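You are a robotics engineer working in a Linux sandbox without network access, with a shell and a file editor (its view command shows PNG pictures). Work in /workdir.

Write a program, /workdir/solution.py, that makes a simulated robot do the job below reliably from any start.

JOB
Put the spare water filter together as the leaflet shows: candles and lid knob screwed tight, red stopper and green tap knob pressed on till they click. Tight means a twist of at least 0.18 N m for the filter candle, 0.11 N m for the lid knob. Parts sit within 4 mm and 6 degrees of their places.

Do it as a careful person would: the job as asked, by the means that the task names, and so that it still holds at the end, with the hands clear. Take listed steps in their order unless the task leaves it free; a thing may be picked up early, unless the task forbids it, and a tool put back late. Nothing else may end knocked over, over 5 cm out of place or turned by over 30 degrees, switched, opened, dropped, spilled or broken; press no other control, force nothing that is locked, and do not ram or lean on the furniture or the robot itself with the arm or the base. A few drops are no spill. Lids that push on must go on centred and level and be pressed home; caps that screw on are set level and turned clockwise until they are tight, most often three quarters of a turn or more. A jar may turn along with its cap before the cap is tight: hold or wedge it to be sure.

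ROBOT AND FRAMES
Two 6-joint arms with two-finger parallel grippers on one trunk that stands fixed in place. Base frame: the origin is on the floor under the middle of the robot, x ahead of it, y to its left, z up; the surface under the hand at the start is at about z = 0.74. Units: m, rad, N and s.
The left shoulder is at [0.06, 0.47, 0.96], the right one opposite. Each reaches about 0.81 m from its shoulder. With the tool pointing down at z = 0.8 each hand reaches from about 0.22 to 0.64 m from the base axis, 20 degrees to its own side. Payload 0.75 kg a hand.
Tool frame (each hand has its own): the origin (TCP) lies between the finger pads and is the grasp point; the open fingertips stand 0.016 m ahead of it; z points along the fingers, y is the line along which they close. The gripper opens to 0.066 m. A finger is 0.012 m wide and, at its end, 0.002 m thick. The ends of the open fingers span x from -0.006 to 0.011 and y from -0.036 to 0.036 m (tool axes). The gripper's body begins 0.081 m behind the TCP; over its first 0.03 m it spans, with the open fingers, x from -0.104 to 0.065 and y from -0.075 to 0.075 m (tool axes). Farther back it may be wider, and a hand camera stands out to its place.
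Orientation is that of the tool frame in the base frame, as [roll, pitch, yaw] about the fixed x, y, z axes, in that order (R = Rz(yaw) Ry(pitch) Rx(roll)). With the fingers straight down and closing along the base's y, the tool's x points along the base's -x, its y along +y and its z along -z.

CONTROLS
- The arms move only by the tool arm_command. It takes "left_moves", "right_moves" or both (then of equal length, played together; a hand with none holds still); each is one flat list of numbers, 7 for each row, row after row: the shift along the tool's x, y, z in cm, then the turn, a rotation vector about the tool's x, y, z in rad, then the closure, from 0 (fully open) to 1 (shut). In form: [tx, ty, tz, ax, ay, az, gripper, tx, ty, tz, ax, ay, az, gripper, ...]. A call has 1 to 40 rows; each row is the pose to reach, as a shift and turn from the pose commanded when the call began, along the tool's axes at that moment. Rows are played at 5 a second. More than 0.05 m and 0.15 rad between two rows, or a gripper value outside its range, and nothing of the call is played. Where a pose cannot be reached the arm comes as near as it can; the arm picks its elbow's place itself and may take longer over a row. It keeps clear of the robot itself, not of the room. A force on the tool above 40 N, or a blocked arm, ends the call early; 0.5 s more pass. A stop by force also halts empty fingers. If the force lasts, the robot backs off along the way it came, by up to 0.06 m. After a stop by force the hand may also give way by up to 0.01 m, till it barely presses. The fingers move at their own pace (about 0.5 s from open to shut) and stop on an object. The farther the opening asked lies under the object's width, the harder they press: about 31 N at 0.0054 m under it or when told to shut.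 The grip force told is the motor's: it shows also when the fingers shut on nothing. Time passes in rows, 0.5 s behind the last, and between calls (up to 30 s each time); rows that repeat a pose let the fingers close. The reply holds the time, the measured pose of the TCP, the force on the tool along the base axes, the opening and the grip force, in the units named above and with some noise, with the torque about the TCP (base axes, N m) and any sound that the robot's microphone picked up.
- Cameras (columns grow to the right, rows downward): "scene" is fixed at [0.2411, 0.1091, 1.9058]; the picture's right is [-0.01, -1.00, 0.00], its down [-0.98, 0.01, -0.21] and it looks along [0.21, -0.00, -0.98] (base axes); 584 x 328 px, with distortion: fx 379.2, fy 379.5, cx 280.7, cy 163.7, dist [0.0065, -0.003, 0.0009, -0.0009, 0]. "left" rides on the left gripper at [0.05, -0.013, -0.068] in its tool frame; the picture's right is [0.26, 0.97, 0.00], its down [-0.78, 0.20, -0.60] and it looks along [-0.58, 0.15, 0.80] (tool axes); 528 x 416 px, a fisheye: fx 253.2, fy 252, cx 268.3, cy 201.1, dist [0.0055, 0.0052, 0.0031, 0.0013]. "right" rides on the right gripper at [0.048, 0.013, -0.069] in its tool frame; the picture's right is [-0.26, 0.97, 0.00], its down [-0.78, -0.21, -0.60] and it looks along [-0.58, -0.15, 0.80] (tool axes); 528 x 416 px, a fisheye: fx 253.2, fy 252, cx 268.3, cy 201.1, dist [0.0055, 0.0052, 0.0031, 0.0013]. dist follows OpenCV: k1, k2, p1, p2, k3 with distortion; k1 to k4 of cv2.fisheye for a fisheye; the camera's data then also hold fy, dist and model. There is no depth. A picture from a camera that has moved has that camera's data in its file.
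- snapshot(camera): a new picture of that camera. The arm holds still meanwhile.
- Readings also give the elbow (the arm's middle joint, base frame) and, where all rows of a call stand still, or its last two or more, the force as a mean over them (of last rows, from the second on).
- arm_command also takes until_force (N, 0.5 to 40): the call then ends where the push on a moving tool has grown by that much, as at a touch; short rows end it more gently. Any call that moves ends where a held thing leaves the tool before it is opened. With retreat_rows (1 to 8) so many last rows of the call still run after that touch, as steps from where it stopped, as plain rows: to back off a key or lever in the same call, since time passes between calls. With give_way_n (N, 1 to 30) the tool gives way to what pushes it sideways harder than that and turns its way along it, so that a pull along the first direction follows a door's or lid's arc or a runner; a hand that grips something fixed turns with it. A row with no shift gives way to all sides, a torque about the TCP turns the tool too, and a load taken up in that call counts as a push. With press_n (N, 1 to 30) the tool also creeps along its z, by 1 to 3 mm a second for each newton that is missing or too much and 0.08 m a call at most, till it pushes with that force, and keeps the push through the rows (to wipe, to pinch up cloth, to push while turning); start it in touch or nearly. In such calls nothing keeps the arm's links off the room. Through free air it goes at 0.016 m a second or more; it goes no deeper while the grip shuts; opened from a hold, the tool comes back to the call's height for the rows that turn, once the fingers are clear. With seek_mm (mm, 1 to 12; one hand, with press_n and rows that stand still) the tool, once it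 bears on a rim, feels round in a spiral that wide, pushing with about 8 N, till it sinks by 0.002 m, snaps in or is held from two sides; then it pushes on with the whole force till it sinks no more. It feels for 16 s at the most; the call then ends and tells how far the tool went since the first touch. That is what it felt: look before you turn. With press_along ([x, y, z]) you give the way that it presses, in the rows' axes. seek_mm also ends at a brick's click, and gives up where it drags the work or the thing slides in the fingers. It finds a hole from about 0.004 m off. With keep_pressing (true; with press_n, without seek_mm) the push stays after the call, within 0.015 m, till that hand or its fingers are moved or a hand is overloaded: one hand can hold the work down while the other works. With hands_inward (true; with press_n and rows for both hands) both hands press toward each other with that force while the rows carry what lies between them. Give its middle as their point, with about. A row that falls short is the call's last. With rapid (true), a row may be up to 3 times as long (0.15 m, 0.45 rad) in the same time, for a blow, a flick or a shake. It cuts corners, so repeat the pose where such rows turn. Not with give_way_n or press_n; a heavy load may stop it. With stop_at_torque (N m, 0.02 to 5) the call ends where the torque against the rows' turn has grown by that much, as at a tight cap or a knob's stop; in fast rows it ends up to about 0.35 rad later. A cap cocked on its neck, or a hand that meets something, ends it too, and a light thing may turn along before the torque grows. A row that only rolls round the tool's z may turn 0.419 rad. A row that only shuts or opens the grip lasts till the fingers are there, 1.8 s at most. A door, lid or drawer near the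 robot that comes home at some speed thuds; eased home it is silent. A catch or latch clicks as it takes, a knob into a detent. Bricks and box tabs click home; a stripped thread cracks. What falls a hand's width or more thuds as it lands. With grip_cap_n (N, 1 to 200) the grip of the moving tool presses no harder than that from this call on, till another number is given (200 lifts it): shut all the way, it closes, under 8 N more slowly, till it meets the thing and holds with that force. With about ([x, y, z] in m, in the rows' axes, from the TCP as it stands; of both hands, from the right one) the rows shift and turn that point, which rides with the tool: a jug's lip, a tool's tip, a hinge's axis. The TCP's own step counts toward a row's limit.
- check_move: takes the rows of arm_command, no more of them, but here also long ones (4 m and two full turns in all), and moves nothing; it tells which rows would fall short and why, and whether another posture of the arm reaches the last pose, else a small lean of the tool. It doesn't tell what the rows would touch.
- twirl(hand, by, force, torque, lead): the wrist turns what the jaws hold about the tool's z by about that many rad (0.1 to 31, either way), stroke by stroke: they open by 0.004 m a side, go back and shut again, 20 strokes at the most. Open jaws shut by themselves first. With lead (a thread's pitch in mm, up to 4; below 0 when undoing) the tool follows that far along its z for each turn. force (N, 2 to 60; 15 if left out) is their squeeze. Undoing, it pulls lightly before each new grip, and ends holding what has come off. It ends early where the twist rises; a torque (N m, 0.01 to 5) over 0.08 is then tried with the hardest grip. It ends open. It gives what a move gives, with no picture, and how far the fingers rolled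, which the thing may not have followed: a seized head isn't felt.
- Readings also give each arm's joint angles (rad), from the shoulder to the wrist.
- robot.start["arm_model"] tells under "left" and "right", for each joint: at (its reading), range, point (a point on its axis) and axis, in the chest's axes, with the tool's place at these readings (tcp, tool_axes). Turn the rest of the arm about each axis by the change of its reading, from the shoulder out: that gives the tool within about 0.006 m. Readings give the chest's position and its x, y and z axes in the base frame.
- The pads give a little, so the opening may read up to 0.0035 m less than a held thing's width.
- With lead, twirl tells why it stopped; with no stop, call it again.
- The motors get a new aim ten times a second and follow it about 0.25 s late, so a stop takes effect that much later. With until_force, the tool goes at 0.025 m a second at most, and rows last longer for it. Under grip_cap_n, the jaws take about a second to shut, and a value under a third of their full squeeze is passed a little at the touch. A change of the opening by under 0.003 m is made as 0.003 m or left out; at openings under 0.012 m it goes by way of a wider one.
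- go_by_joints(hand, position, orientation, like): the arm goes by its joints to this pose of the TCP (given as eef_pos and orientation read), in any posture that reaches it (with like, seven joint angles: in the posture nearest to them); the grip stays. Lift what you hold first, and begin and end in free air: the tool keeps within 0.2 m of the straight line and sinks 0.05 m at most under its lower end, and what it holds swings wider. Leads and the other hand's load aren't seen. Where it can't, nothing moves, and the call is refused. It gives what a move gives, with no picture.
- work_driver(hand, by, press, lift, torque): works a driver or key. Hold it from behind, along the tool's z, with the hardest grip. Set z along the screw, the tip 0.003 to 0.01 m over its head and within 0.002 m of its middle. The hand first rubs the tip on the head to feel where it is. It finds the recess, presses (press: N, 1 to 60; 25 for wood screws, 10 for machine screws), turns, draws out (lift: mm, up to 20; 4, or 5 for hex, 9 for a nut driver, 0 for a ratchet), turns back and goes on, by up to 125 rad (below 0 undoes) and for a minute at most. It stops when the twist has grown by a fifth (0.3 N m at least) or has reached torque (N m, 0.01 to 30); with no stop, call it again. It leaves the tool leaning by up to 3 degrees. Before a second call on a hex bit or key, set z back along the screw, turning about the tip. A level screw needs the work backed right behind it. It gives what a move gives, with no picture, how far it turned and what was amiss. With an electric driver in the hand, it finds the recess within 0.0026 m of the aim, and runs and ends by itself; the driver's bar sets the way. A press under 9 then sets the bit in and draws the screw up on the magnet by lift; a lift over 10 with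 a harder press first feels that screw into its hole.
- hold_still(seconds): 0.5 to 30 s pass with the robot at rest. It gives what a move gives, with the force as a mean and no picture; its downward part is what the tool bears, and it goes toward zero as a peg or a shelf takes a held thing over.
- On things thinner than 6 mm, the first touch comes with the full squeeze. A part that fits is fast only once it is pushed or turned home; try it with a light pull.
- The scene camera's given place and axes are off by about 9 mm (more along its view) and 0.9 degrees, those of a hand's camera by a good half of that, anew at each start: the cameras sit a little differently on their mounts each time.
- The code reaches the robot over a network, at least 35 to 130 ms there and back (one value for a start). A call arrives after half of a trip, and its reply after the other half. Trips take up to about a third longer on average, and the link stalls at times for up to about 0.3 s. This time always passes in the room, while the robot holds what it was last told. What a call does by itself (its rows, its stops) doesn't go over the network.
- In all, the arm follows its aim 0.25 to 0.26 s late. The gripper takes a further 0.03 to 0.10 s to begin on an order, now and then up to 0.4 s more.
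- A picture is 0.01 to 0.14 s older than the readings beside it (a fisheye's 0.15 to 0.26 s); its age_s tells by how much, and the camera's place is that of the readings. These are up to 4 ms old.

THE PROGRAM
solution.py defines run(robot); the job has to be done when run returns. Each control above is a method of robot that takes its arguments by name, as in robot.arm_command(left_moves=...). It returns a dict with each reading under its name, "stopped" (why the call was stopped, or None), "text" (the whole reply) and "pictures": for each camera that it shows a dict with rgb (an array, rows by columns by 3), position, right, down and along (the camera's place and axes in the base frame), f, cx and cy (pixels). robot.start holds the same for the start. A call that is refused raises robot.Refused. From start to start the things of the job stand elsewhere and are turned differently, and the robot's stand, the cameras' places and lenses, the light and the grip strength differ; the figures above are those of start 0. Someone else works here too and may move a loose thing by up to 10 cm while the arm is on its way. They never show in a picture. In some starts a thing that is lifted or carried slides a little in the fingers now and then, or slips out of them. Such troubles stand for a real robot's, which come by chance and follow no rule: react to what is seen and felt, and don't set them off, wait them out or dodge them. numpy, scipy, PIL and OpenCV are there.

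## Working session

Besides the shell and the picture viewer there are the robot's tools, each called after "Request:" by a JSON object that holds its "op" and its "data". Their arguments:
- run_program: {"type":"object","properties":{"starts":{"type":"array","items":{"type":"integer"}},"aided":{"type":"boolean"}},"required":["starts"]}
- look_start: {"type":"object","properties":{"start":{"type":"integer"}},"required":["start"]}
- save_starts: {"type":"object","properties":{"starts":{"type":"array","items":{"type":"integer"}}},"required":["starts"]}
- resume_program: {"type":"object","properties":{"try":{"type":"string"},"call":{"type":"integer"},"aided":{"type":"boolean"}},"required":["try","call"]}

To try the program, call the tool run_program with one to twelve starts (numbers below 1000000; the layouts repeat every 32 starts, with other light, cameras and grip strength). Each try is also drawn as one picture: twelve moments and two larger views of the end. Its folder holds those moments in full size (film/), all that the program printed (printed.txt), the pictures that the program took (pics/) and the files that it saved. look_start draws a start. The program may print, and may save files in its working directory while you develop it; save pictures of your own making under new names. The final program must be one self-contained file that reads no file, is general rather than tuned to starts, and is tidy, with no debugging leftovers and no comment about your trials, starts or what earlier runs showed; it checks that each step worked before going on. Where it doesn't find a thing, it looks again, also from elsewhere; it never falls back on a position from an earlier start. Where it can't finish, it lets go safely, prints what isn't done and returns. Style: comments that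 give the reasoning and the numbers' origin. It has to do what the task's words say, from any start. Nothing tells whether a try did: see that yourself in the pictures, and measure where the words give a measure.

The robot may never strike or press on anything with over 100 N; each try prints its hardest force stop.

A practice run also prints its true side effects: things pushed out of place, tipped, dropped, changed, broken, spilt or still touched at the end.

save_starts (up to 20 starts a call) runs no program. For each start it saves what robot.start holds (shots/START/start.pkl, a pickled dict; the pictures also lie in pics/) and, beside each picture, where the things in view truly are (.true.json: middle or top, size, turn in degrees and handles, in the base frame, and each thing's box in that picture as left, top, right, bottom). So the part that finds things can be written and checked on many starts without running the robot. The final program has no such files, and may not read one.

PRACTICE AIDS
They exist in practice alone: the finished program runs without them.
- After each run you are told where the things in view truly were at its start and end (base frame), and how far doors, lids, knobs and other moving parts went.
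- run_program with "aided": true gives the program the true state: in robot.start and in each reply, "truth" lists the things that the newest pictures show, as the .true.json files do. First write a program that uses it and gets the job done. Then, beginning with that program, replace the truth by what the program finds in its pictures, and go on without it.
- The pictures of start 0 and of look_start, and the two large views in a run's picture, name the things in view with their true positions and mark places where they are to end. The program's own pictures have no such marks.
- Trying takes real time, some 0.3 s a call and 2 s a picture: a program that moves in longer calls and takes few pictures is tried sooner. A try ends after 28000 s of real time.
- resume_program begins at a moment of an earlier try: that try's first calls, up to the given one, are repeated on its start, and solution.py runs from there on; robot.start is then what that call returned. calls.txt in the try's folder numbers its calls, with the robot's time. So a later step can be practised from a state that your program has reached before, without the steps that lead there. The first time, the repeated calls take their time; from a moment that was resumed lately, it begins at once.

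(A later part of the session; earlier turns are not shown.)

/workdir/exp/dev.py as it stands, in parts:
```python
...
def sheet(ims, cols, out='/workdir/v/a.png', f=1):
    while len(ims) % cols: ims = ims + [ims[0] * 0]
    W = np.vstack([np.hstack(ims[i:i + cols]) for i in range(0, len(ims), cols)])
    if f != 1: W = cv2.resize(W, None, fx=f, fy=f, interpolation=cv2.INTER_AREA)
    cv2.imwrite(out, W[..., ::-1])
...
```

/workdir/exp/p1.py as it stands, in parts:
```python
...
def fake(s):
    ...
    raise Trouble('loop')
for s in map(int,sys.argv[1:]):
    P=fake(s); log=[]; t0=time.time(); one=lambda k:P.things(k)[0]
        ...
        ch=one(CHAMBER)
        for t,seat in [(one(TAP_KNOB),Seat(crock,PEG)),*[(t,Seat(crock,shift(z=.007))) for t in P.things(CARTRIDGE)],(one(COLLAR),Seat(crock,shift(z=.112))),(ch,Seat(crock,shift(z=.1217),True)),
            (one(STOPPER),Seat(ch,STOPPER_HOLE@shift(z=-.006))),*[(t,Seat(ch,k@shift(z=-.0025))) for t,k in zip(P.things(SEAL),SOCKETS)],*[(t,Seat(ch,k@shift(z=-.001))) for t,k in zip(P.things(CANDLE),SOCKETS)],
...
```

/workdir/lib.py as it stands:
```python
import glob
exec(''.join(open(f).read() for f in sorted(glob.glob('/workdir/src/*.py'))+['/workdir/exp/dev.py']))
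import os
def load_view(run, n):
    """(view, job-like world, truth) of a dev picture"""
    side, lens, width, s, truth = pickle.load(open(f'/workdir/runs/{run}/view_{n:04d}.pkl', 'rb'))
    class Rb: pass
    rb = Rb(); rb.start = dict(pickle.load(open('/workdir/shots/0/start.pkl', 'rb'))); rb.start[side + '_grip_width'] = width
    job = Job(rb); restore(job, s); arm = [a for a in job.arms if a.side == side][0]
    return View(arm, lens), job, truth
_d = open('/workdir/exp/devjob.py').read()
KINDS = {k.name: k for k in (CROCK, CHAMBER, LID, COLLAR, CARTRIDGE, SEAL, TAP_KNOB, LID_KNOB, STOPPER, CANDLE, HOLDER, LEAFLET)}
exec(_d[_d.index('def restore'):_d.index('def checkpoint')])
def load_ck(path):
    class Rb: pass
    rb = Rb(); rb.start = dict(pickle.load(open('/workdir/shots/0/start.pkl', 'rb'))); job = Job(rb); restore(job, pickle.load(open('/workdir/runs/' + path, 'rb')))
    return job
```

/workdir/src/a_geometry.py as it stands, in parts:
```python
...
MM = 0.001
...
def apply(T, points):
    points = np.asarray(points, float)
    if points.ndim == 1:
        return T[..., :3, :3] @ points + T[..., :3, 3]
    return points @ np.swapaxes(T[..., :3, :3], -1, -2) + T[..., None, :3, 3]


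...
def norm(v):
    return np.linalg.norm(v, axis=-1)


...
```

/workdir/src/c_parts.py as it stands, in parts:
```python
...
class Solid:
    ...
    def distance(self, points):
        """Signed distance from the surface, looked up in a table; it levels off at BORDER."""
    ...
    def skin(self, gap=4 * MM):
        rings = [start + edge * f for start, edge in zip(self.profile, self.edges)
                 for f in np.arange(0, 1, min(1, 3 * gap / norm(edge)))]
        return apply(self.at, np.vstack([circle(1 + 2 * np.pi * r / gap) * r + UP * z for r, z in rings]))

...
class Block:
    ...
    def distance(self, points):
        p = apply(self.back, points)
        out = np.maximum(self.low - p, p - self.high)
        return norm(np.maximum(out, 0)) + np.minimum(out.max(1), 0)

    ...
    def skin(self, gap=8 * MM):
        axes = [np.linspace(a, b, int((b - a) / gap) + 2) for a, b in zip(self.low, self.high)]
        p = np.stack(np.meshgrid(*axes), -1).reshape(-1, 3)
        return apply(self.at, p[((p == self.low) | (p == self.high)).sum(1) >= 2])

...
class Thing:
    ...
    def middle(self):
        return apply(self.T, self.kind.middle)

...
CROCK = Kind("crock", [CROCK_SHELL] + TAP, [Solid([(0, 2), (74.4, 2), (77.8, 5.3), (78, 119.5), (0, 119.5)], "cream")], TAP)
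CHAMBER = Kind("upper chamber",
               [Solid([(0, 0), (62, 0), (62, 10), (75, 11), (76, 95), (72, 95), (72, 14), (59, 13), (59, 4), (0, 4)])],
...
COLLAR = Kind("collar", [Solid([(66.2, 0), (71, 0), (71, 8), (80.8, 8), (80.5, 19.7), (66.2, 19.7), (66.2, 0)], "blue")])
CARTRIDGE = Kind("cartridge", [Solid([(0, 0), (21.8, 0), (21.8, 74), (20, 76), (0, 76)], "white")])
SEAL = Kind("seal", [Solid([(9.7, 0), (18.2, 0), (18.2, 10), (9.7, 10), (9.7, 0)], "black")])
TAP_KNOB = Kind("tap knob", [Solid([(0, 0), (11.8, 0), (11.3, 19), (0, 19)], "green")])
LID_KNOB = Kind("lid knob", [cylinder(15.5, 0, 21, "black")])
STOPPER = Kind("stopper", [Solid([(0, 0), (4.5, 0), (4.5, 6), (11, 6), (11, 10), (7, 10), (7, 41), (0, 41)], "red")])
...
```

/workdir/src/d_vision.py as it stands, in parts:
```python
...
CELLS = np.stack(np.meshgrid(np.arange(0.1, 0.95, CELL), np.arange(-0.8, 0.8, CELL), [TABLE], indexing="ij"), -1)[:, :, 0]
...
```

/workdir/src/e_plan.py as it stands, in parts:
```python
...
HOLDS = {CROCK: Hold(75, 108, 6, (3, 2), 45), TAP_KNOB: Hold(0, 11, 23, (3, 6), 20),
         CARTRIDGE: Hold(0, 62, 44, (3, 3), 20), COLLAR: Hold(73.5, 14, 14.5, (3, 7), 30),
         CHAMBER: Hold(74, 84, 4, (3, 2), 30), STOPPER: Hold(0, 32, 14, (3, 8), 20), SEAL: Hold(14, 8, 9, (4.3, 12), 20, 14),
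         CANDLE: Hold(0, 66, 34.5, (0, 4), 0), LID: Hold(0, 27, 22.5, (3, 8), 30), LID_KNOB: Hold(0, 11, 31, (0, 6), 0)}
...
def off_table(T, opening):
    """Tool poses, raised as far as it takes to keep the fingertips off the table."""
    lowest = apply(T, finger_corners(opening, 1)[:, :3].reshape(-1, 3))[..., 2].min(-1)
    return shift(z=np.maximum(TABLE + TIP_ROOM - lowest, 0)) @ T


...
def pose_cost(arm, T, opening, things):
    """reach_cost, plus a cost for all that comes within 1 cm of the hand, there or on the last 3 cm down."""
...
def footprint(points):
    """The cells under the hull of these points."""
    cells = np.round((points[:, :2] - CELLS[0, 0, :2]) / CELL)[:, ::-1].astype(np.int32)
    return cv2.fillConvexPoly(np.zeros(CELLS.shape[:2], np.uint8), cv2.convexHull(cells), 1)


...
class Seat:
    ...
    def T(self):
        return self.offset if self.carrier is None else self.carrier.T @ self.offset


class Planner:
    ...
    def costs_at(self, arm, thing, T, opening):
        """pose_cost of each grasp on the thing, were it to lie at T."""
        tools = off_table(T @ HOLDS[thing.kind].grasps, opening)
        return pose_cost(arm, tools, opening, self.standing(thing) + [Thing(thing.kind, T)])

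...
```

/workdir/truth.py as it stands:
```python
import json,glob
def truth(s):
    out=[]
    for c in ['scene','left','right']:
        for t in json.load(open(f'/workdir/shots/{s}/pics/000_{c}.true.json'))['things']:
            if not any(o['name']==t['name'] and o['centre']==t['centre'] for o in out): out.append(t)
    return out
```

```bash
cd /workdir; cut -c1-200 runs/021_start3/log.txt | grep -v spring | sed 's/  */ /g' | head -90
```

```text
[324] resumed 018_start3/ck_candleset.pkl
[325] >> arm_command {'stop_at_torque': 0.15} stopped in row 5 (right hand): the torque grew by the amount asked
[325] q5 -0.636 lag 0.000 T -0.07 F [0.5, 1.0, 2.8] tool [ 480.1 -219.1 816. ] w 31.7 [ 489. -251.] -91.0 | [-30. -13. 49.] y0 t0
[326] >> arm_command {'stop_at_torque': 0.15} stopped in row 5 (right hand): the torque grew by the amount asked
[326] q5 0.030 lag 0.000 T 0.03 F [1.5, 0.7, 1.3] tool [ 479.2 -219. 816.3] w 31.7 [ 488. -251.] -91.0 | [-30. -12. 49.] y-38 t0
[327] >> arm_command {'stop_at_torque': 0.15} stopped in row 4 (right hand): the torque grew by the amount asked
[327] q5 0.138 lag 0.000 T 0.01 F [0.0, 0.9, 0.9] tool [ 479. -218.9 816.5] w 31.7 [ 488. -251.] -91.0 | [-30. -12. 49.] y-44 t0
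[328] >> arm_command {'stop_at_torque': 0.15} stopped in row 4 (right hand): the torque grew by the amount asked
[328] q5 0.446 lag 0.000 T -0.05 F [-1.8, -1.6, -0.5] tool [ 478.5 -219.1 816.1] w 31.7 [ 487. -252.] -93.0 | [-30. -13. 49.] y-60 t0
[329] q5 2.237 lag 0.062 T 0.05 F [1.7, 1.1, 2.0] tool [ 477.5 -218.8 815.7] w 31.7 [ 484. -253.] -95.0 | [-30. -13. 49.] y200 t0
[330] q5 2.691 lag 0.065 T 0.07 F [2.5, 1.0, 10.7] tool [ 477. -220.2 815.4] w 31.7 [ 482. -254.] -97.0 | [-30. -13. 48.] y176 t0
[337] shut q5 -2.601 lag 0.005 T -0.04 F [2.0, 1.3, 0.3] tool [ 475. -222.2 827. ] w 32.9 [ 480. -255.] -97.0 | [-30. -12. 49.] y176 t0
[338] q5 -0.807 lag 0.052 T 0.02 F [-4.0, -2.7, 11.9] tool [ 477.4 -220.6 826.4] w 32.9 [ 482. -254.] -98.0 | [-30. -12. 48.] y74 t0
[339] q5 0.992 lag 0.054 T 0.04 F [-5.1, -3.1, 10.7] tool [ 478.9 -220.1 825.6] w 32.9 [ 483. -253.] -97.0 | [-30. -12. 48.] y-30 t0
[340] q5 2.690 lag 0.069 T 0.07 F [-2.6, -2.4, 14.0] tool [ 478.6 -220. 825.1] w 32.9 [ 484. -253.] -97.0 | [-30. -12. 47.] y232 t0
[346] shut q5 -2.596 lag -0.029 T -0.03 F [0.5, -1.0, 0.7] tool [ 478.7 -219.6 824.7] w 33.1 [ 484. -253.] -97.0 | [-30. -12. 47.] y232 t0
[347] q5 -0.808 lag 0.056 T 0.04 F [-3.3, -1.9, 10.7] tool [ 478.8 -219.7 824.2] w 33.1 [ 484. -253.] -97.0 | [-30. -12. 47.] y130 t0
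[348] q5 0.997 lag 0.024 T 0.00 F [-1.7, -1.2, 9.2] tool [ 478.6 -219.1 823.9] w 32.9 [ 484. -253.] -97.0 | [-31. -12. 47.] y27 t0
[349] q5 2.692 lag 0.056 T 0.01 F [-0.9, -1.3, 9.3] tool [ 479.2 -218.9 823.4] w 33.1 [ 483. -252.] -98.0 | [-30. -11. 46.] y-70 t0
[355] shut q5 -2.597 lag -0.021 T -0.02 F [-0.2, -0.3, 0.9] tool [ 479.4 -218.7 823.3] w 32.2 [ 484. -252.] -98.0 | [-31. -12. 46.] y-69 t0
[356] q5 -2.407 lag 0.051 T 0.02 F [-2.9, -1.7, 10.1] tool [ 479.6 -218.8 823.2] w 32.2 [ 483. -252.] -98.0 | [-31. -11. 46.] y-80 t0
[357] q5 -2.207 lag 0.051 T 0.05 F [-0.3, -1.5, 13.8] tool [ 479.6 -219. 823.1] w 32.2 [ 484. -252.] -98.0 | [-31. -12. 46.] y269 t0
[358] q5 -2.007 lag 0.046 T 0.04 F [-0.9, 0.3, 12.4] tool [ 479.5 -219.1 823. ] w 32.2 [ 484. -252.] -98.0 | [-31. -12. 46.] y257 t0
[359] q5 -1.805 lag 0.035 T 0.06 F [-0.2, -0.8, 14.8] tool [ 479.5 -219.1 823. ] w 32.2 [ 484. -252.] -98.0 | [-31. -12. 46.] y245 t0
[360] q5 -1.609 lag 0.065 T 0.06 F [0.0, -0.6, 14.2] tool [ 479.4 -219.1 822.9] w 32.2 [ 484. -252.] -98.0 | [-31. -12. 46.] y234 t0
[361] q5 -1.406 lag 0.043 T 0.04 F [0.2, 0.2, 13.8] tool [ 479.3 -219.2 822.9] w 32.2 [ 484. -252.] -98.0 | [-31. -12. 46.] y223 t0
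[362] q5 -1.207 lag 0.052 T 0.07 F [-0.3, -0.2, 13.8] tool [ 479.2 -219.2 822.7] w 32.2 [ 484. -252.] -98.0 | [-31. -12. 46.] y211 t0
[363] q5 -1.010 lag 0.072 T 0.06 F [-1.7, -1.4, 12.6] tool [ 479.4 -219. 822.6] w 32.2 [ 484. -251.] -98.0 | [-30. -12. 46.] y200 t0
[364] q5 -0.802 lag 0.017 T 0.01 F [0.3, -0.4, 12.8] tool [ 479.2 -218.9 822.6] w 32.2 [ 484. -251.] -98.0 | [-30. -12. 46.] y188 t0
[365] q5 -0.606 lag 0.040 T 0.05 F [-0.2, -1.8, 12.3] tool [ 479.1 -218.8 822.4] w 32.2 [ 484. -251.] -98.0 | [-30. -12. 46.] y177 t0
[366] q5 -0.407 lag 0.047 T 0.04 F [-0.8, -0.8, 10.8] tool [ 479. -218.7 822.5] w 32.2 [ 484. -251.] -98.0 | [-30. -12. 45.] y165 t0
[367] q5 -0.199 lag -0.004 T 0.03 F [-3.5, -2.3, 10.5] tool [ 478.9 -218.5 822.4] w 32.2 [ 484. -251.] -98.0 | [-30. -12. 45.] y154 t0
[368] q5 -0.003 lag 0.022 T 0.00 F [-0.9, -0.4, 11.3] tool [ 478.5 -218.2 822.5] w 32.2 [ 484. -251.] -98.0 | [-30. -12. 45.] y142 t0
[369] q5 0.198 lag 0.013 T 0.03 F [-1.5, -1.2, 9.1] tool [ 478.5 -218. 822.6] w 32.2 [ 484. -251.] -98.0 | [-30. -12. 45.] y131 t0
[370] q5 0.394 lag 0.043 T 0.01 F [-1.9, -1.6, 10.2] tool [ 478.5 -217.8 822.4] w 32.2 [ 484. -251.] -98.0 | [-30. -12. 45.] y120 t0
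[371] q5 0.596 lag 0.027 T 0.03 F [0.0, -0.8, 11.5] tool [ 478.9 -217.7 822.3] w 32.2 [ 484. -251.] -98.0 | [-30. -12. 45.] y108 t0
[372] q5 0.791 lag 0.060 T 0.02 F [-1.3, -0.9, 8.8] tool [ 479. -217.6 822.3] w 32.2 [ 484. -251.] -98.0 | [-30. -12. 45.] y97 t0
[373] q5 0.990 lag 0.068 T 0.03 F [0.4, -1.1, 13.0] tool [ 479.2 -217.5 822.1] w 32.2 [ 484. -251.] -98.0 | [-30. -12. 45.] y86 t0
[374] q5 1.191 lag 0.065 T 0.04 F [-2.8, -1.8, 8.7] tool [ 479.3 -217.2 822.1] w 32.2 [ 484. -251.] -98.0 | [-30. -11. 45.] y74 t0
[375] q5 1.394 lag 0.042 T 0.00 F [-1.9, 0.6, 10.4] tool [ 479.2 -217. 822.1] w 32.2 [ 484. -251.] -98.0 | [-30. -11. 45.] y62 t0
[376] q5 1.592 lag 0.057 T 0.02 F [-2.8, -2.1, 8.0] tool [ 479.3 -217. 822.1] w 32.2 [ 484. -251.] -98.0 | [-30. -11. 45.] y51 t0
[377] q5 1.790 lag 0.069 T 0.03 F [-2.8, -1.1, 8.7] tool [ 479.4 -217. 822. ] w 32.2 [ 484. -251.] -98.0 | [-30. -11. 45.] y40 t0
[378] q5 1.969 lag 0.218 T 0.21 F [-1.9, -0.3, 8.5] tool [ 479.4 -217. 822. ] w 32.2 [ 484. -251.] -99.0 | [-29. -13. 45.] y31 t0
[379] q5 2.010 lag 0.211 T 0.27 F [-2.5, -1.4, 9.2] tool [ 479.5 -216.7 821.9] w 32.0 [ 484. -251.] -99.0 | [-29. -13. 45.] y30 t0
[380] q5 2.045 lag 0.242 T 0.27 F [-0.2, -0.3, 10.5] tool [ 479.3 -216.5 821.9] w 31.5 [ 483. -251.] -99.0 | [-30. -12. 45.] y28 t0
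[381] q5 2.083 lag 0.258 T 0.33 F [-0.1, 0.9, 10.4] tool [ 479.4 -216.3 822. ] w 31.5 [ 483. -252.] -100.0 | [-30. -12. 45.] y28 t0
[382] q5 2.127 lag 0.232 T 0.26 F [-0.3, 1.4, 9.3] tool [ 479.4 -216.3 822. ] w 31.5 [ 481. -252.] -102.0 | [-30. -12. 45.] y28 t0
[383] q5 2.164 lag 0.252 T 0.25 F [-1.3, -0.3, 10.9] tool [ 479.3 -216.2 822. ] w 31.5 [ 480. -252.] -104.0 | [-30. -12. 45.] y28 t0
[384] q5 2.205 lag 0.248 T 0.28 F [-1.6, -0.5, 7.9] tool [ 479.3 -216.1 822. ] w 31.5 [ 479. -252.] -106.0 | [-30. -12. 45.] y27 t0
[385] q5 2.254 lag 0.185 T 0.17 F [0.6, 0.9, 14.0] tool [ 479.1 -216.2 821.9] w 31.5 [ 477. -252.] -109.0 | [-30. -11. 45.] y28 t0
[386] q5 2.288 lag 0.223 T 0.26 F [-1.8, -1.8, 8.9] tool [ 479.2 -216.1 821.9] w 31.5 [ 476. -252.] -110.0 | [-30. -11. 45.] y27 t0
[387] q5 2.328 lag 0.227 T 0.26 F [-1.2, -0.4, 8.1] tool [ 479.2 -216. 821.9] w 31.5 [ 475. -252.] -112.0 | [-30. -12. 45.] y27 t0
[388] q5 2.365 lag 0.248 T 0.21 F [-2.1, -0.3, 7.2] tool [ 479.1 -216.1 821.9] w 31.5 [ 474. -252.] -114.0 | [-30. -12. 45.] y27 t0
[389] q5 2.400 lag 0.278 T 0.24 F [-2.4, -0.8, 8.5] tool [ 479.4 -215.9 821.9] w 31.5 [ 473. -252.] -116.0 | [-31. -12. 45.] y27 t0
[390] q5 2.451 lag 0.203 T 0.27 F [0.5, 0.0, 9.2] tool [ 479.3 -215.7 821.9] w 31.5 [ 472. -251.] -119.0 | [-29. -13. 45.] y27 t0
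[391] q5 2.485 lag 0.246 T 0.26 F [-1.1, 0.9, 8.0] tool [ 479.3 -215.9 821.8] w 31.5 [ 471. -251.] -120.0 | [-30. -13. 45.] y26 t0
[397] shut q5 -2.598 lag -0.012 T -0.04 F [-1.7, -0.8, -0.1] tool [ 479.7 -216.4 821.6] w 32.4 [ 471. -251.] -120.0 | [-30. -13. 45.] y26 t0
[398] q5 -2.427 lag 0.189 T 0.22 F [-1.7, -1.3, 9.3] tool [ 478.4 -214.8 821.6] w 32.4 [ 464. -248.] -130.0 | [-30. -12. 45.] y27 t0
[399] q5 -2.400 lag 0.279 T 0.31 F [1.4, 1.2, 12.6] tool [ 479.1 -214.6 821.5] w 32.4 [ 464. -247.] -131.0 | [-30. -11. 45.] y26 t0
[400] q5 -2.360 lag 0.277 T 0.29 F [-0.4, -0.6, 9.2] tool [ 479.1 -214.5 821.5] w 32.4 [ 463. -247.] -133.0 | [-30. -12. 45.] y26 t0
[401] q5 -2.305 lag 0.173 T 0.18 F [0.5, 0.6, 10.6] tool [ 479. -214.4 821.5] w 32.2 [ 461. -246.] -136.0 | [-31. -12. 45.] y26 t0
[402] q5 -2.277 lag 0.262 T 0.30 F [-0.4, -0.3, 8.9] tool [ 479. -214.4 821.5] w 32.2 [ 461. -246.] -137.0 | [-31. -12. 45.] y26 t0
[403] q5 -2.236 lag 0.255 T 0.29 F [-0.9, 0.0, 9.8] tool [ 478.9 -214.4 821.5] w 32.2 [ 460. -245.] -140.0 | [-30. -13. 45.] y26 t0
[404] q5 -2.184 lag 0.166 T 0.18 F [-2.6, 0.9, 8.3] tool [ 478.9 -214.5 821.5] w 32.2 [ 458. -244.] -142.0 | [-30. -12. 45.] y25 t0
[405] q5 -2.158 lag 0.268 T 0.23 F [-0.5, 0.0, 9.0] tool [ 478.9 -214.5 821.5] w 32.2 [ 457. -244.] -144.0 | [-30. -13. 45.] y26 t0
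[406] q5 -2.123 lag 0.301 T 0.29 F [2.0, 2.8, 9.8] tool [ 478.9 -214.6 821.5] w 32.2 [ 457. -243.] -145.0 | [-30. -12. 45.] y25 t0
[407] q5 -2.063 lag 0.160 T 0.18 F [-1.2, -1.2, 8.7] tool [ 478.7 -214.5 821.5] w 32.2 [ 455. -242.] -149.0 | [-30. -13. 45.] y26 t0
[408] q5 -1.867 lag 0.189 T 0.18 F [-0.6, 1.0, 7.9] tool [ 477.5 -212.6 821.4] w 32.2 [ 449. -236.] -160.0 | [-30. -12. 45.] y26 t0
[409] q5 -1.826 lag 0.182 T 0.15 F [-1.5, 0.5, 9.5] tool [ 477.4 -212.8 821.4] w 32.2 [ 448. -235.] -162.0 | [-30. -12. 45.] y26 t0
[410] q5 -1.796 lag 0.250 T 0.27 F [-2.3, -0.2, 8.2] tool [ 478. -212.7 821.4] w 32.2 [ 448. -234.] -163.0 | [-31. -12. 45.] y25 t0
[411] q5 -1.757 lag 0.259 T 0.26 F [-0.8, 0.7, 10.8] tool [ 477.9 -212.8 821.4] w 32.2 [ 448. -234.] -165.0 | [-30. -13. 45.] y25 t0
[412] q5 -1.713 lag 0.232 T 0.25 F [-0.8, 0.5, 9.4] tool [ 478.2 -213.2 821.3] w 32.2 [ 447. -233.] -167.0 | [-30. -11. 45.] y25 t0
[413] q5 -1.678 lag 0.263 T 0.30 F [-0.6, 0.7, 10.4] tool [ 478.3 -213.4 821.3] w 32.2 [ 447. -232.] -169.0 | [-30. -12. 45.] y24 t0
[414] q5 -1.641 lag 0.287 T 0.30 F [-0.2, 0.5, 9.2] tool [ 478.5 -213.6 821.3] w 32.2 [ 446. -231.] -171.0 | [-30. -11. 45.] y24 t0
[415] q5 -1.598 lag 0.266 T 0.29 F [0.3, 0.4, 9.7] tool [ 478.5 -214. 821.3] w 32.2 [ 446. -231.] -174.0 | [-30. -13. 45.] y25 t0
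[416] q5 -1.560 lag 0.280 T 0.27 F [-0.2, 0.9, 9.3] tool [ 478.5 -214. 821.3] w 32.2 [ 445. -230.] -176.0 | [-30. -13. 45.] y25 t0
[417] q5 -1.520 lag 0.282 T 0.32 F [-0.3, 0.4, 8.9] tool [ 478.5 -214.1 821.3] w 32.2 [ 445. -229.] -178.0 | [-30. -13. 45.] y25 t0
[418] q5 -1.469 lag 0.201 T 0.23 F [0.4, 1.5, 9.8] tool [ 478.9 -214.4 821.2] w 32.2 [ 445. -228.] 180.0 | [-30. -12. 45.] y-336 t0
[419] q5 -1.434 lag 0.237 T 0.26 F [-1.4, 0.7, 8.9] tool [ 478.9 -214.5 821.2] w 32.2 [ 445. -227.] 178.0 | [-30. -12. 45.] y-336 t0
[420] q5 -1.390 lag 0.213 T 0.25 F [-2.1, -0.4, 9.0] tool [ 478.9 -214.5 821.2] w 32.2 [ 444. -225.] 176.0 | [-30. -11. 45.] y-336 t0
[421] q5 -1.355 lag 0.247 T 0.31 F [-1.2, 0.1, 9.7] tool [ 478.9 -214.5 821.2] w 32.2 [ 444. -224.] 174.0 | [-30. -11. 45.] y-336 t0
[422] q5 -1.318 lag 0.264 T 0.26 F [-1.1, -0.1, 8.0] tool [ 479. -214.6 821.2] w 32.2 [ 444. -223.] 172.0 | [-30. -11. 45.] y-336 t0
[423] q5 -1.273 lag 0.231 T 0.26 F [-1.7, 0.1, 9.3] tool [ 478.9 -214.6 821.2] w 32.2 [ 443. -222.] 169.0 | [-30. -12. 45.] y-336 t0
[424] q5 -1.237 lag 0.261 T 0.28 F [-0.5, 0.3, 8.9] tool [ 478.9 -214.7 821.2] w 32.2 [ 443. -221.] 167.0 | [-30. -12. 45.] y-336 t0
[425] q5 -1.203 lag 0.298 T 0.34 F [1.6, 1.2, 12.8] tool [ 479.1 -214.7 821.1] w 32.2 [ 443. -220.] 166.0 | [-30. -12. 45.] y-337 t0
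[426] q5 -1.160 lag 0.282 T 0.37 F [-0.2, 0.2, 9.9] tool [ 479.2 -214.8 821.1] w 32.2 [ 443. -219.] 163.0 | [-31. -13. 45.] y-336 t0
[427] q5 -1.123 lag 0.304 T 0.36 F [1.3, 0.3, 11.4] tool [ 479.3 -214.9 821.1] w 32.2 [ 443. -218.] 161.0 | [-31. -13. 45.] y-336 t0
[428] q5 -1.077 lag 0.260 T 0.29 F [-0.9, 0.2, 8.1] tool [ 479.3 -215. 821.1] w 32.2 [ 443. -217.] 159.0 | [-30. -13. 45.] y-337 t0
[429] q5 -1.039 lag 0.274 T 0.33 F [2.1, 1.5, 9.6] tool [ 479.3 -215.4 821.1] w 32.2 [ 443. -216.] 157.0 | [-30. -13. 45.] y-337 t0
[430] q5 -0.996 lag 0.250 T 0.25 F [-1.3, -0.3, 9.4] tool [ 479.3 -215.5 821.1] w 32.2 [ 443. -214.] 155.0 | [-31. -12. 45.] y23 t0
```

```bash
cd /workdir
sed -i 's/Seat(crock,shift(z=.007))/Seat(crock,shift(z=.022))/' exp/p1.py; (python3 exp/p1.py $(seq 0 2 31) > v/o1.txt &  python3 exp/p1.py $(seq 1 2 31) > v/o2.txt; wait); sort -n v/o1.txt v/o2.txt | sed 's/([0-9.,-]*)/T/g' | cut -c1-330
```

```text
0 3s site(0.38,-0.06|0.62,0.52) candlR2>2T candlR46>45H !!! Trouble no way was found to take the stopper where it has to go
1 6s site(0.35,-0.08|0.62,0.48) lid kL0>0T dragr0:0.16 tap kR10>10 cartrL10>10 collaL0>0 upperR10>10 !!! Trouble no way was found to take the stopper where it has to go
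2 11s site(0.35,-0.07|0.61,0.49) candlR2>2T candlR46>45H lid kL0>0T dragr10:0.22 tap kR5>5 cartrL10>10 collaL0>0 upperR0>0 stoppR47>50H R5>5 sealR0>0 !!! Trouble no way was found to take the seal where it has to go
3 21s site(0.29,-0.06|0.57,0.47) candlR2>2T candlR46>45H lid kL0>0T lid kR0>0T dragr0:0.12 tap kR5>5 cartrL0>0 collaL0>0 upperR0>0 stoppR7>7T R47>50H R5>5 sealR0>0 sealR0>0 candlR0>0 candlR42>50H R0>0 lidL10>10 lid kR0>0
4 21s site(0.35,-0.06|0.61,0.50) candlR46>45H tap kR0>0T lid kL0>0T lid kR5>5T dragl20:0.22 tap kR0>0 cartrL10>10 collaL0>0 upperR0>0 stoppR47>50H R5>5 sealR0>0 sealR0>0 candlR0>0 candlR46>45H R0>0 lidL20>20 lid kR0>0
5 23s site(0.35,-0.08|0.62,0.48) tap kR0>0T lid kL0>0T lid kR0>0T dragr5:0.19 tap kR0>0 cartrL10>10 collaL0>0 upperR0>0 stoppR7>7T R47>50H R5>5 sealR0>0 sealR0>0 candlR2>2T R46>45H R0>0 candlR32>60H R0>0 lidL30>30 lid kR0>0
6 30s site(0.36,-0.10|0.65,0.47) lid kL0>0T dragl30:0.21 tap kR0>0 cartrL20>20 collaL0>0 upperR0>0 stoppR7>7T R47>50H R5>5 sealR10>10 sealL20>20T L0>0T R10>10 candlR2>2T R46>45H R0>0 candlR42>50H R0>0 lidL30>30 lid kR0>0
7 24s site(0.38,-0.10|0.65,0.49) tap kR5>5T lid kL0>0T dragr10:0.20 tap kR5>5 cartrL20>20 collaL5>5 upperR20>20 stoppR7>7T R47>50H R5>5 sealR0>0 sealR0>0 candlR2>2T R46>45H R0>0 candlR2>2T R46>45H R0>0 lidL30>30 via lid kR30>30T R0>0
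8 10s site(0.35,-0.08|0.62,0.48) tap kR0>0T lid kL5>5T lid kR0>0T dragr0:0.19 tap kR0>0 cartrL10>10 collaL0>0 upperR0>0 !!! Trouble no way was found to take the stopper where it has to go
9 7s site(0.35,-0.08|0.62,0.48) candlR46>45H lid kL5>5T dragr0:0.12 tap kR0>0 cartrL10>10 collaL0>0 upperR10>10 !!! Trouble no way was found to take the stopper where it has to go
10 7s site(0.29,-0.06|0.57,0.47) lid kL0>0T lid kR5>5T dragr0:0.16 tap kR0>0 cartrL0>0 collaL0>0 upperR20>20 !!! Trouble no way was found to take the stopper where it has to go
11 12s site(0.35,-0.11|0.65,0.46) lid kL0>0T lid kR5>5T dragr0:0.15 tap kR5>5 cartrL20>20 collaL5>5 upperR0>0 stoppR7>7T R47>50H R5>5 sealR0>0 !!! Trouble no way was found to take the seal where it has to go
12 10s site(0.29,-0.06|0.57,0.47) candlR32>60H tap kL0>0T lid kL5>5T lid kR0>0T dragr0:0.21 tap kL5>5T L5>5T L5>5T L5>5T L5>5T !!! Trouble loop
13 13s site(0.35,-0.08|0.62,0.48) candlR42>50H lid kL0>0T lid kR0>0T dragr5:0.20 tap kR5>5 cartrL10>10 collaL0>0 upperR0>0 stoppR7>7T R47>50H R5>5 sealR0>0 !!! Trouble no way was found to take the seal where it has to go
14 20s site(0.35,-0.08|0.62,0.48) lid kL0>0T dragr0:0.12 tap kR5>5 cartrL10>10 collaL0>0 upperR20>20 stoppR7>7T R47>50H R5>5 sealR0>0 sealR0>0 candlR42>50H R0>0 candlR32>60H R0>0 lidL30>30 lid kL20>20T R0>0
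15 4s site(0.35,-0.08|0.62,0.48) candlL2>2T candlL32>32T candlR42>50H !!! Trouble no way was found to take the candle where it has to go
16 6s site(0.35,-0.08|0.62,0.48) lid kL5>5T dragr0:0.11 tap kR5>5 cartrL10>10 collaL0>0 upperR0>0 !!! Trouble no way was found to take the stopper where it has to go
17 3s site(0.34,-0.06|0.60,0.49) lid kL0>0T lid kR0>0T dragl20:0.27 !!! Trouble no way was found to take the tap knob where it has to go
18 20s site(0.35,-0.08|0.62,0.48) candlR2>2T candlR46>45H lid kL0>0T lid kR0>0T dragl20:0.22 tap kL0>0 cartrL10>10 collaL0>0 upperR0>0 stoppR47>50H R5>5 sealR20>20T R0>0 sealR0>0 candlR0>0 !!! Trouble no way was found to take the candle where it has to go
19 23s site(0.29,-0.06|0.57,0.47) tap kL0>0T lid kL5>5T lid kR0>0T dragr0:0.17 tap kL10>10 cartrL0>0 collaL0>0 upperR0>0 stoppR47>50H R5>5 sealR0>0 sealR0>0 candlR46>45H R0>0 candlR32>60H R0>0 lidL10>10 lid kR0>0
20 17s site(0.33,-0.09|0.62,0.47) candlR2>2T candlR46>45H lid kL0>0T lid kR0>0T dragl20:0.28 tap kR10>10 cartrL10>10 collaL0>0 upperR0>0 stoppR7>7T R47>50H R5>5 sealR5>5 sealR20>20T R0>0 !!! Trouble no way was found to take the candle where it has to go
21 18s site(0.35,-0.08|0.62,0.48) candlR42>50H lid kL0>0T dragr10:0.20 tap kR0>0 cartrL10>10 collaL0>0 upperR0>0 stoppR47>50H R5>5 sealR0>0 sealR0>0 candlR42>50H R0>0 candlR0>0 lidL30>30 lid kL20>20T R0>0
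22 22s site(0.35,-0.06|0.60,0.50) lid kL5>5T lid kR0>0T dragl20:0.22 tap kR5>5 cartrL5>5 collaL0>0 upperR30>30T R0>0 stoppR47>50H R5>5 sealR0>0 sealR0>0 candlR32>60H R0>0 candlR2>2T R46>45H R0>0 lidL20>20 lid kR0>0
23 19s site(0.35,-0.06|0.60,0.50) lid kL0>0T lid kR0>0T dragr10:0.22 tap kR0>0 cartrL5>5 collaL0>0 upperR0>0 stoppR47>50H R5>5 sealR0>0 sealR0>0 candlR46>45H R0>0 candlR2>2T R46>45H R0>0 lidL20>20 lid kR0>0
24 19s site(0.35,-0.08|0.62,0.48) sealR5>5T lid kL0>0T dragl30:0.18 tap kR0>0 cartrL10>10 collaL0>0 upperR0>0 stoppR7>7T R47>50H R5>5 sealR5>5 sealR0>0 candlR32>60H R0>0 !!! Trouble no way was found to take the candle where it has to go
25 16s site(0.29,-0.06|0.57,0.47) candlL2>2T candlR46>45H lid kL0>0T lid kR0>0T dragr5:0.21 tap kR0>0 cartrL0>0 collaL0>0 upperR0>0 stoppR7>7T R47>50H R5>5 sealR0>0 sealR0>0 !!! Trouble no way was found to take the candle where it has to go
26 22s site(0.35,-0.08|0.62,0.48) lid kL0>0T lid kR0>0T dragr0:0.20 tap kR0>0 cartrL10>10 collaL0>0 upperR0>0 stoppR7>7T R47>50H R5>5 sealR0>0 sealR20>20T R0>0 candlR42>50H R0>0 candlR46>45H R0>0 lidL30>30 lid kR0>0
27 20s site(0.35,-0.08|0.62,0.48) lid kL5>5T lid kR5>5T dragr0:0.17 tap kR5>5 cartrL10>10 collaL0>0 upperR0>0 stoppR7>7T R47>50H R5>5 sealR0>0 sealR0>0 candlR2>2T R46>45H R0>0 candlR42>50H R0>0 lidL30>30 lid kR0>0
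28 12s site(0.35,-0.06|0.60,0.50) candlR42>50H lid kL0>0T lid kR0>0T dragr0:0.14 tap kR0>0 cartrR40>40T R0>0 collaL0>0 upperR0>0 stoppR7>7T R47>50H R5>5 !!! Trouble no way was found to take the seal where it has to go
29 18s site(0.32,-0.07|0.60,0.48) candlR42>50H lid kL0>0T lid kR0>0T dragr0:0.17 tap kR0>0 cartrL5>5 collaL0>0 upperR0>0 stoppR47>50H R5>5 sealR0>0 sealR5>5 candlR32>60H R0>0 candlR0>0 lidL20>20 lid kR0>0
30 12s site(0.32,-0.06|0.60,0.48) lid kL0>0T lid kR5>5T dragr0:0.09 tap kR10>10 cartrL5>5 collaL0>0 upperR0>0 stoppR7>7T R47>50H R5>5 sealR0>0 sealR0>0 !!! Trouble no way was found to take the candle where it has to go
31 12s site(0.29,-0.05|0.57,0.48) lid kL5>5T lid kR0>0T dragl5:0.22 tap kR0>0 cartrL0>0 collaL0>0 upperR10>10 stoppR47>50H R5>5 !!! Trouble no way was found to take the seal where it has to go
```

```bash
cd /workdir && cat > exp/p3.py <<'EOF'
exec(open('exp/p1.py').read().split('for s in map')[0])
ims=[]
for s in range(32):
    P=fake(s); out=[]
    im=np.full((CELLS.shape[0],CELLS.shape[1],3),60,np.uint8); im[P.table>0]=(170,140,100); im[CELLS[...,0]<0.18]=20
    for t in P.world:
        col={'crock':(240,230,200),'upper chamber':(120,170,220),'lid':(160,200,240),'collar':(20,60,200),'cartridge':(255,255,255),'seal':(0,0,0),'tap knob':(0,200,0),'lid knob':(80,0,80),'stopper':(255,0,0),'candle':(255,255,120),'holder':(120,70,20),'leaflet':(200,200,200)}[t.name]
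        for so in t.kind.solids: im[footprint(apply(t.T,so.skin()))>0]=col
        if t.kind in HOLDS:
            h=HOLDS[t.kind]; c=min(P.costs_at(a,t,t.T,h.opening).min() for a in P.arms)
            if c>6:
                free=min(pose_cost(a,off_table(t.T@h.grasps,h.opening),h.opening,[]).min() for a in P.arms)
                sk=apply(t.T,t.kind.skin); nb=sorted((o.distance(sk).min(),o.name) for o in P.world if o is not t)[:2]
                out.append(f"{t.name} c{c:.1f} free{free:.1f} x{t.middle[0]:.3f} d{min(norm((t.middle-a.shoulder)[:2]) for a in P.arms):.3f} "+' '.join(f'{n}:{d/MM:.0f}' for d,n in nb if d<0.04))
    im=im[::-1,::-1][10:,30:-30].copy(); cv2.putText(im,str(s),(3,18),0,.6,(255,255,0),2); ims.append(im)
    if out: print(s,' | '.join(out))
sheet(ims,5,'v/a.png')
EOF
python3 exp/p3.py
```

```text
0 stopper cinf free0.1 x0.491 d0.530 seal:11 holder:22
1 stopper cinf free0.1 x0.517 d0.503 seal:8
3 stopper cinf free0.1 x0.566 d0.522 upper chamber:26
7 seal cinf free0.0 x0.508 d0.502 stopper:-6
8 stopper cinf freeinf x0.263 d0.223 holder:35
9 stopper cinf freeinf x0.227 d0.183 
10 stopper cinf free0.4 x0.313 d0.272 holder:-2
11 seal cinf free1.2 x0.720 d0.680 
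13 seal cinf free2.5 x0.760 d0.711  | stopper cinf free0.1 x0.472 d0.444 candle:16
15 tap knob cinf free2.3 x0.619 d0.704 
16 stopper cinf free0.1 x0.428 d0.404 seal:4
17 seal cinf free2.0 x0.715 d0.701  | tap knob cinf freeinf x0.698 d0.725 
18 stopper cinf free0.6 x0.649 d0.638  | candle cinf freeinf x0.687 d0.737 
20 candle cinf freeinf x0.720 d0.721 
24 candle cinf freeinf x0.670 d0.621 
25 candle cinf freeinf x0.628 d0.614 
28 cartridge cinf free2.5 x0.613 d0.719 crock:28 | seal cinf free1.4 x0.630 d0.684 
30 candle cinf free0.0 x0.389 d0.400 holder:2
```

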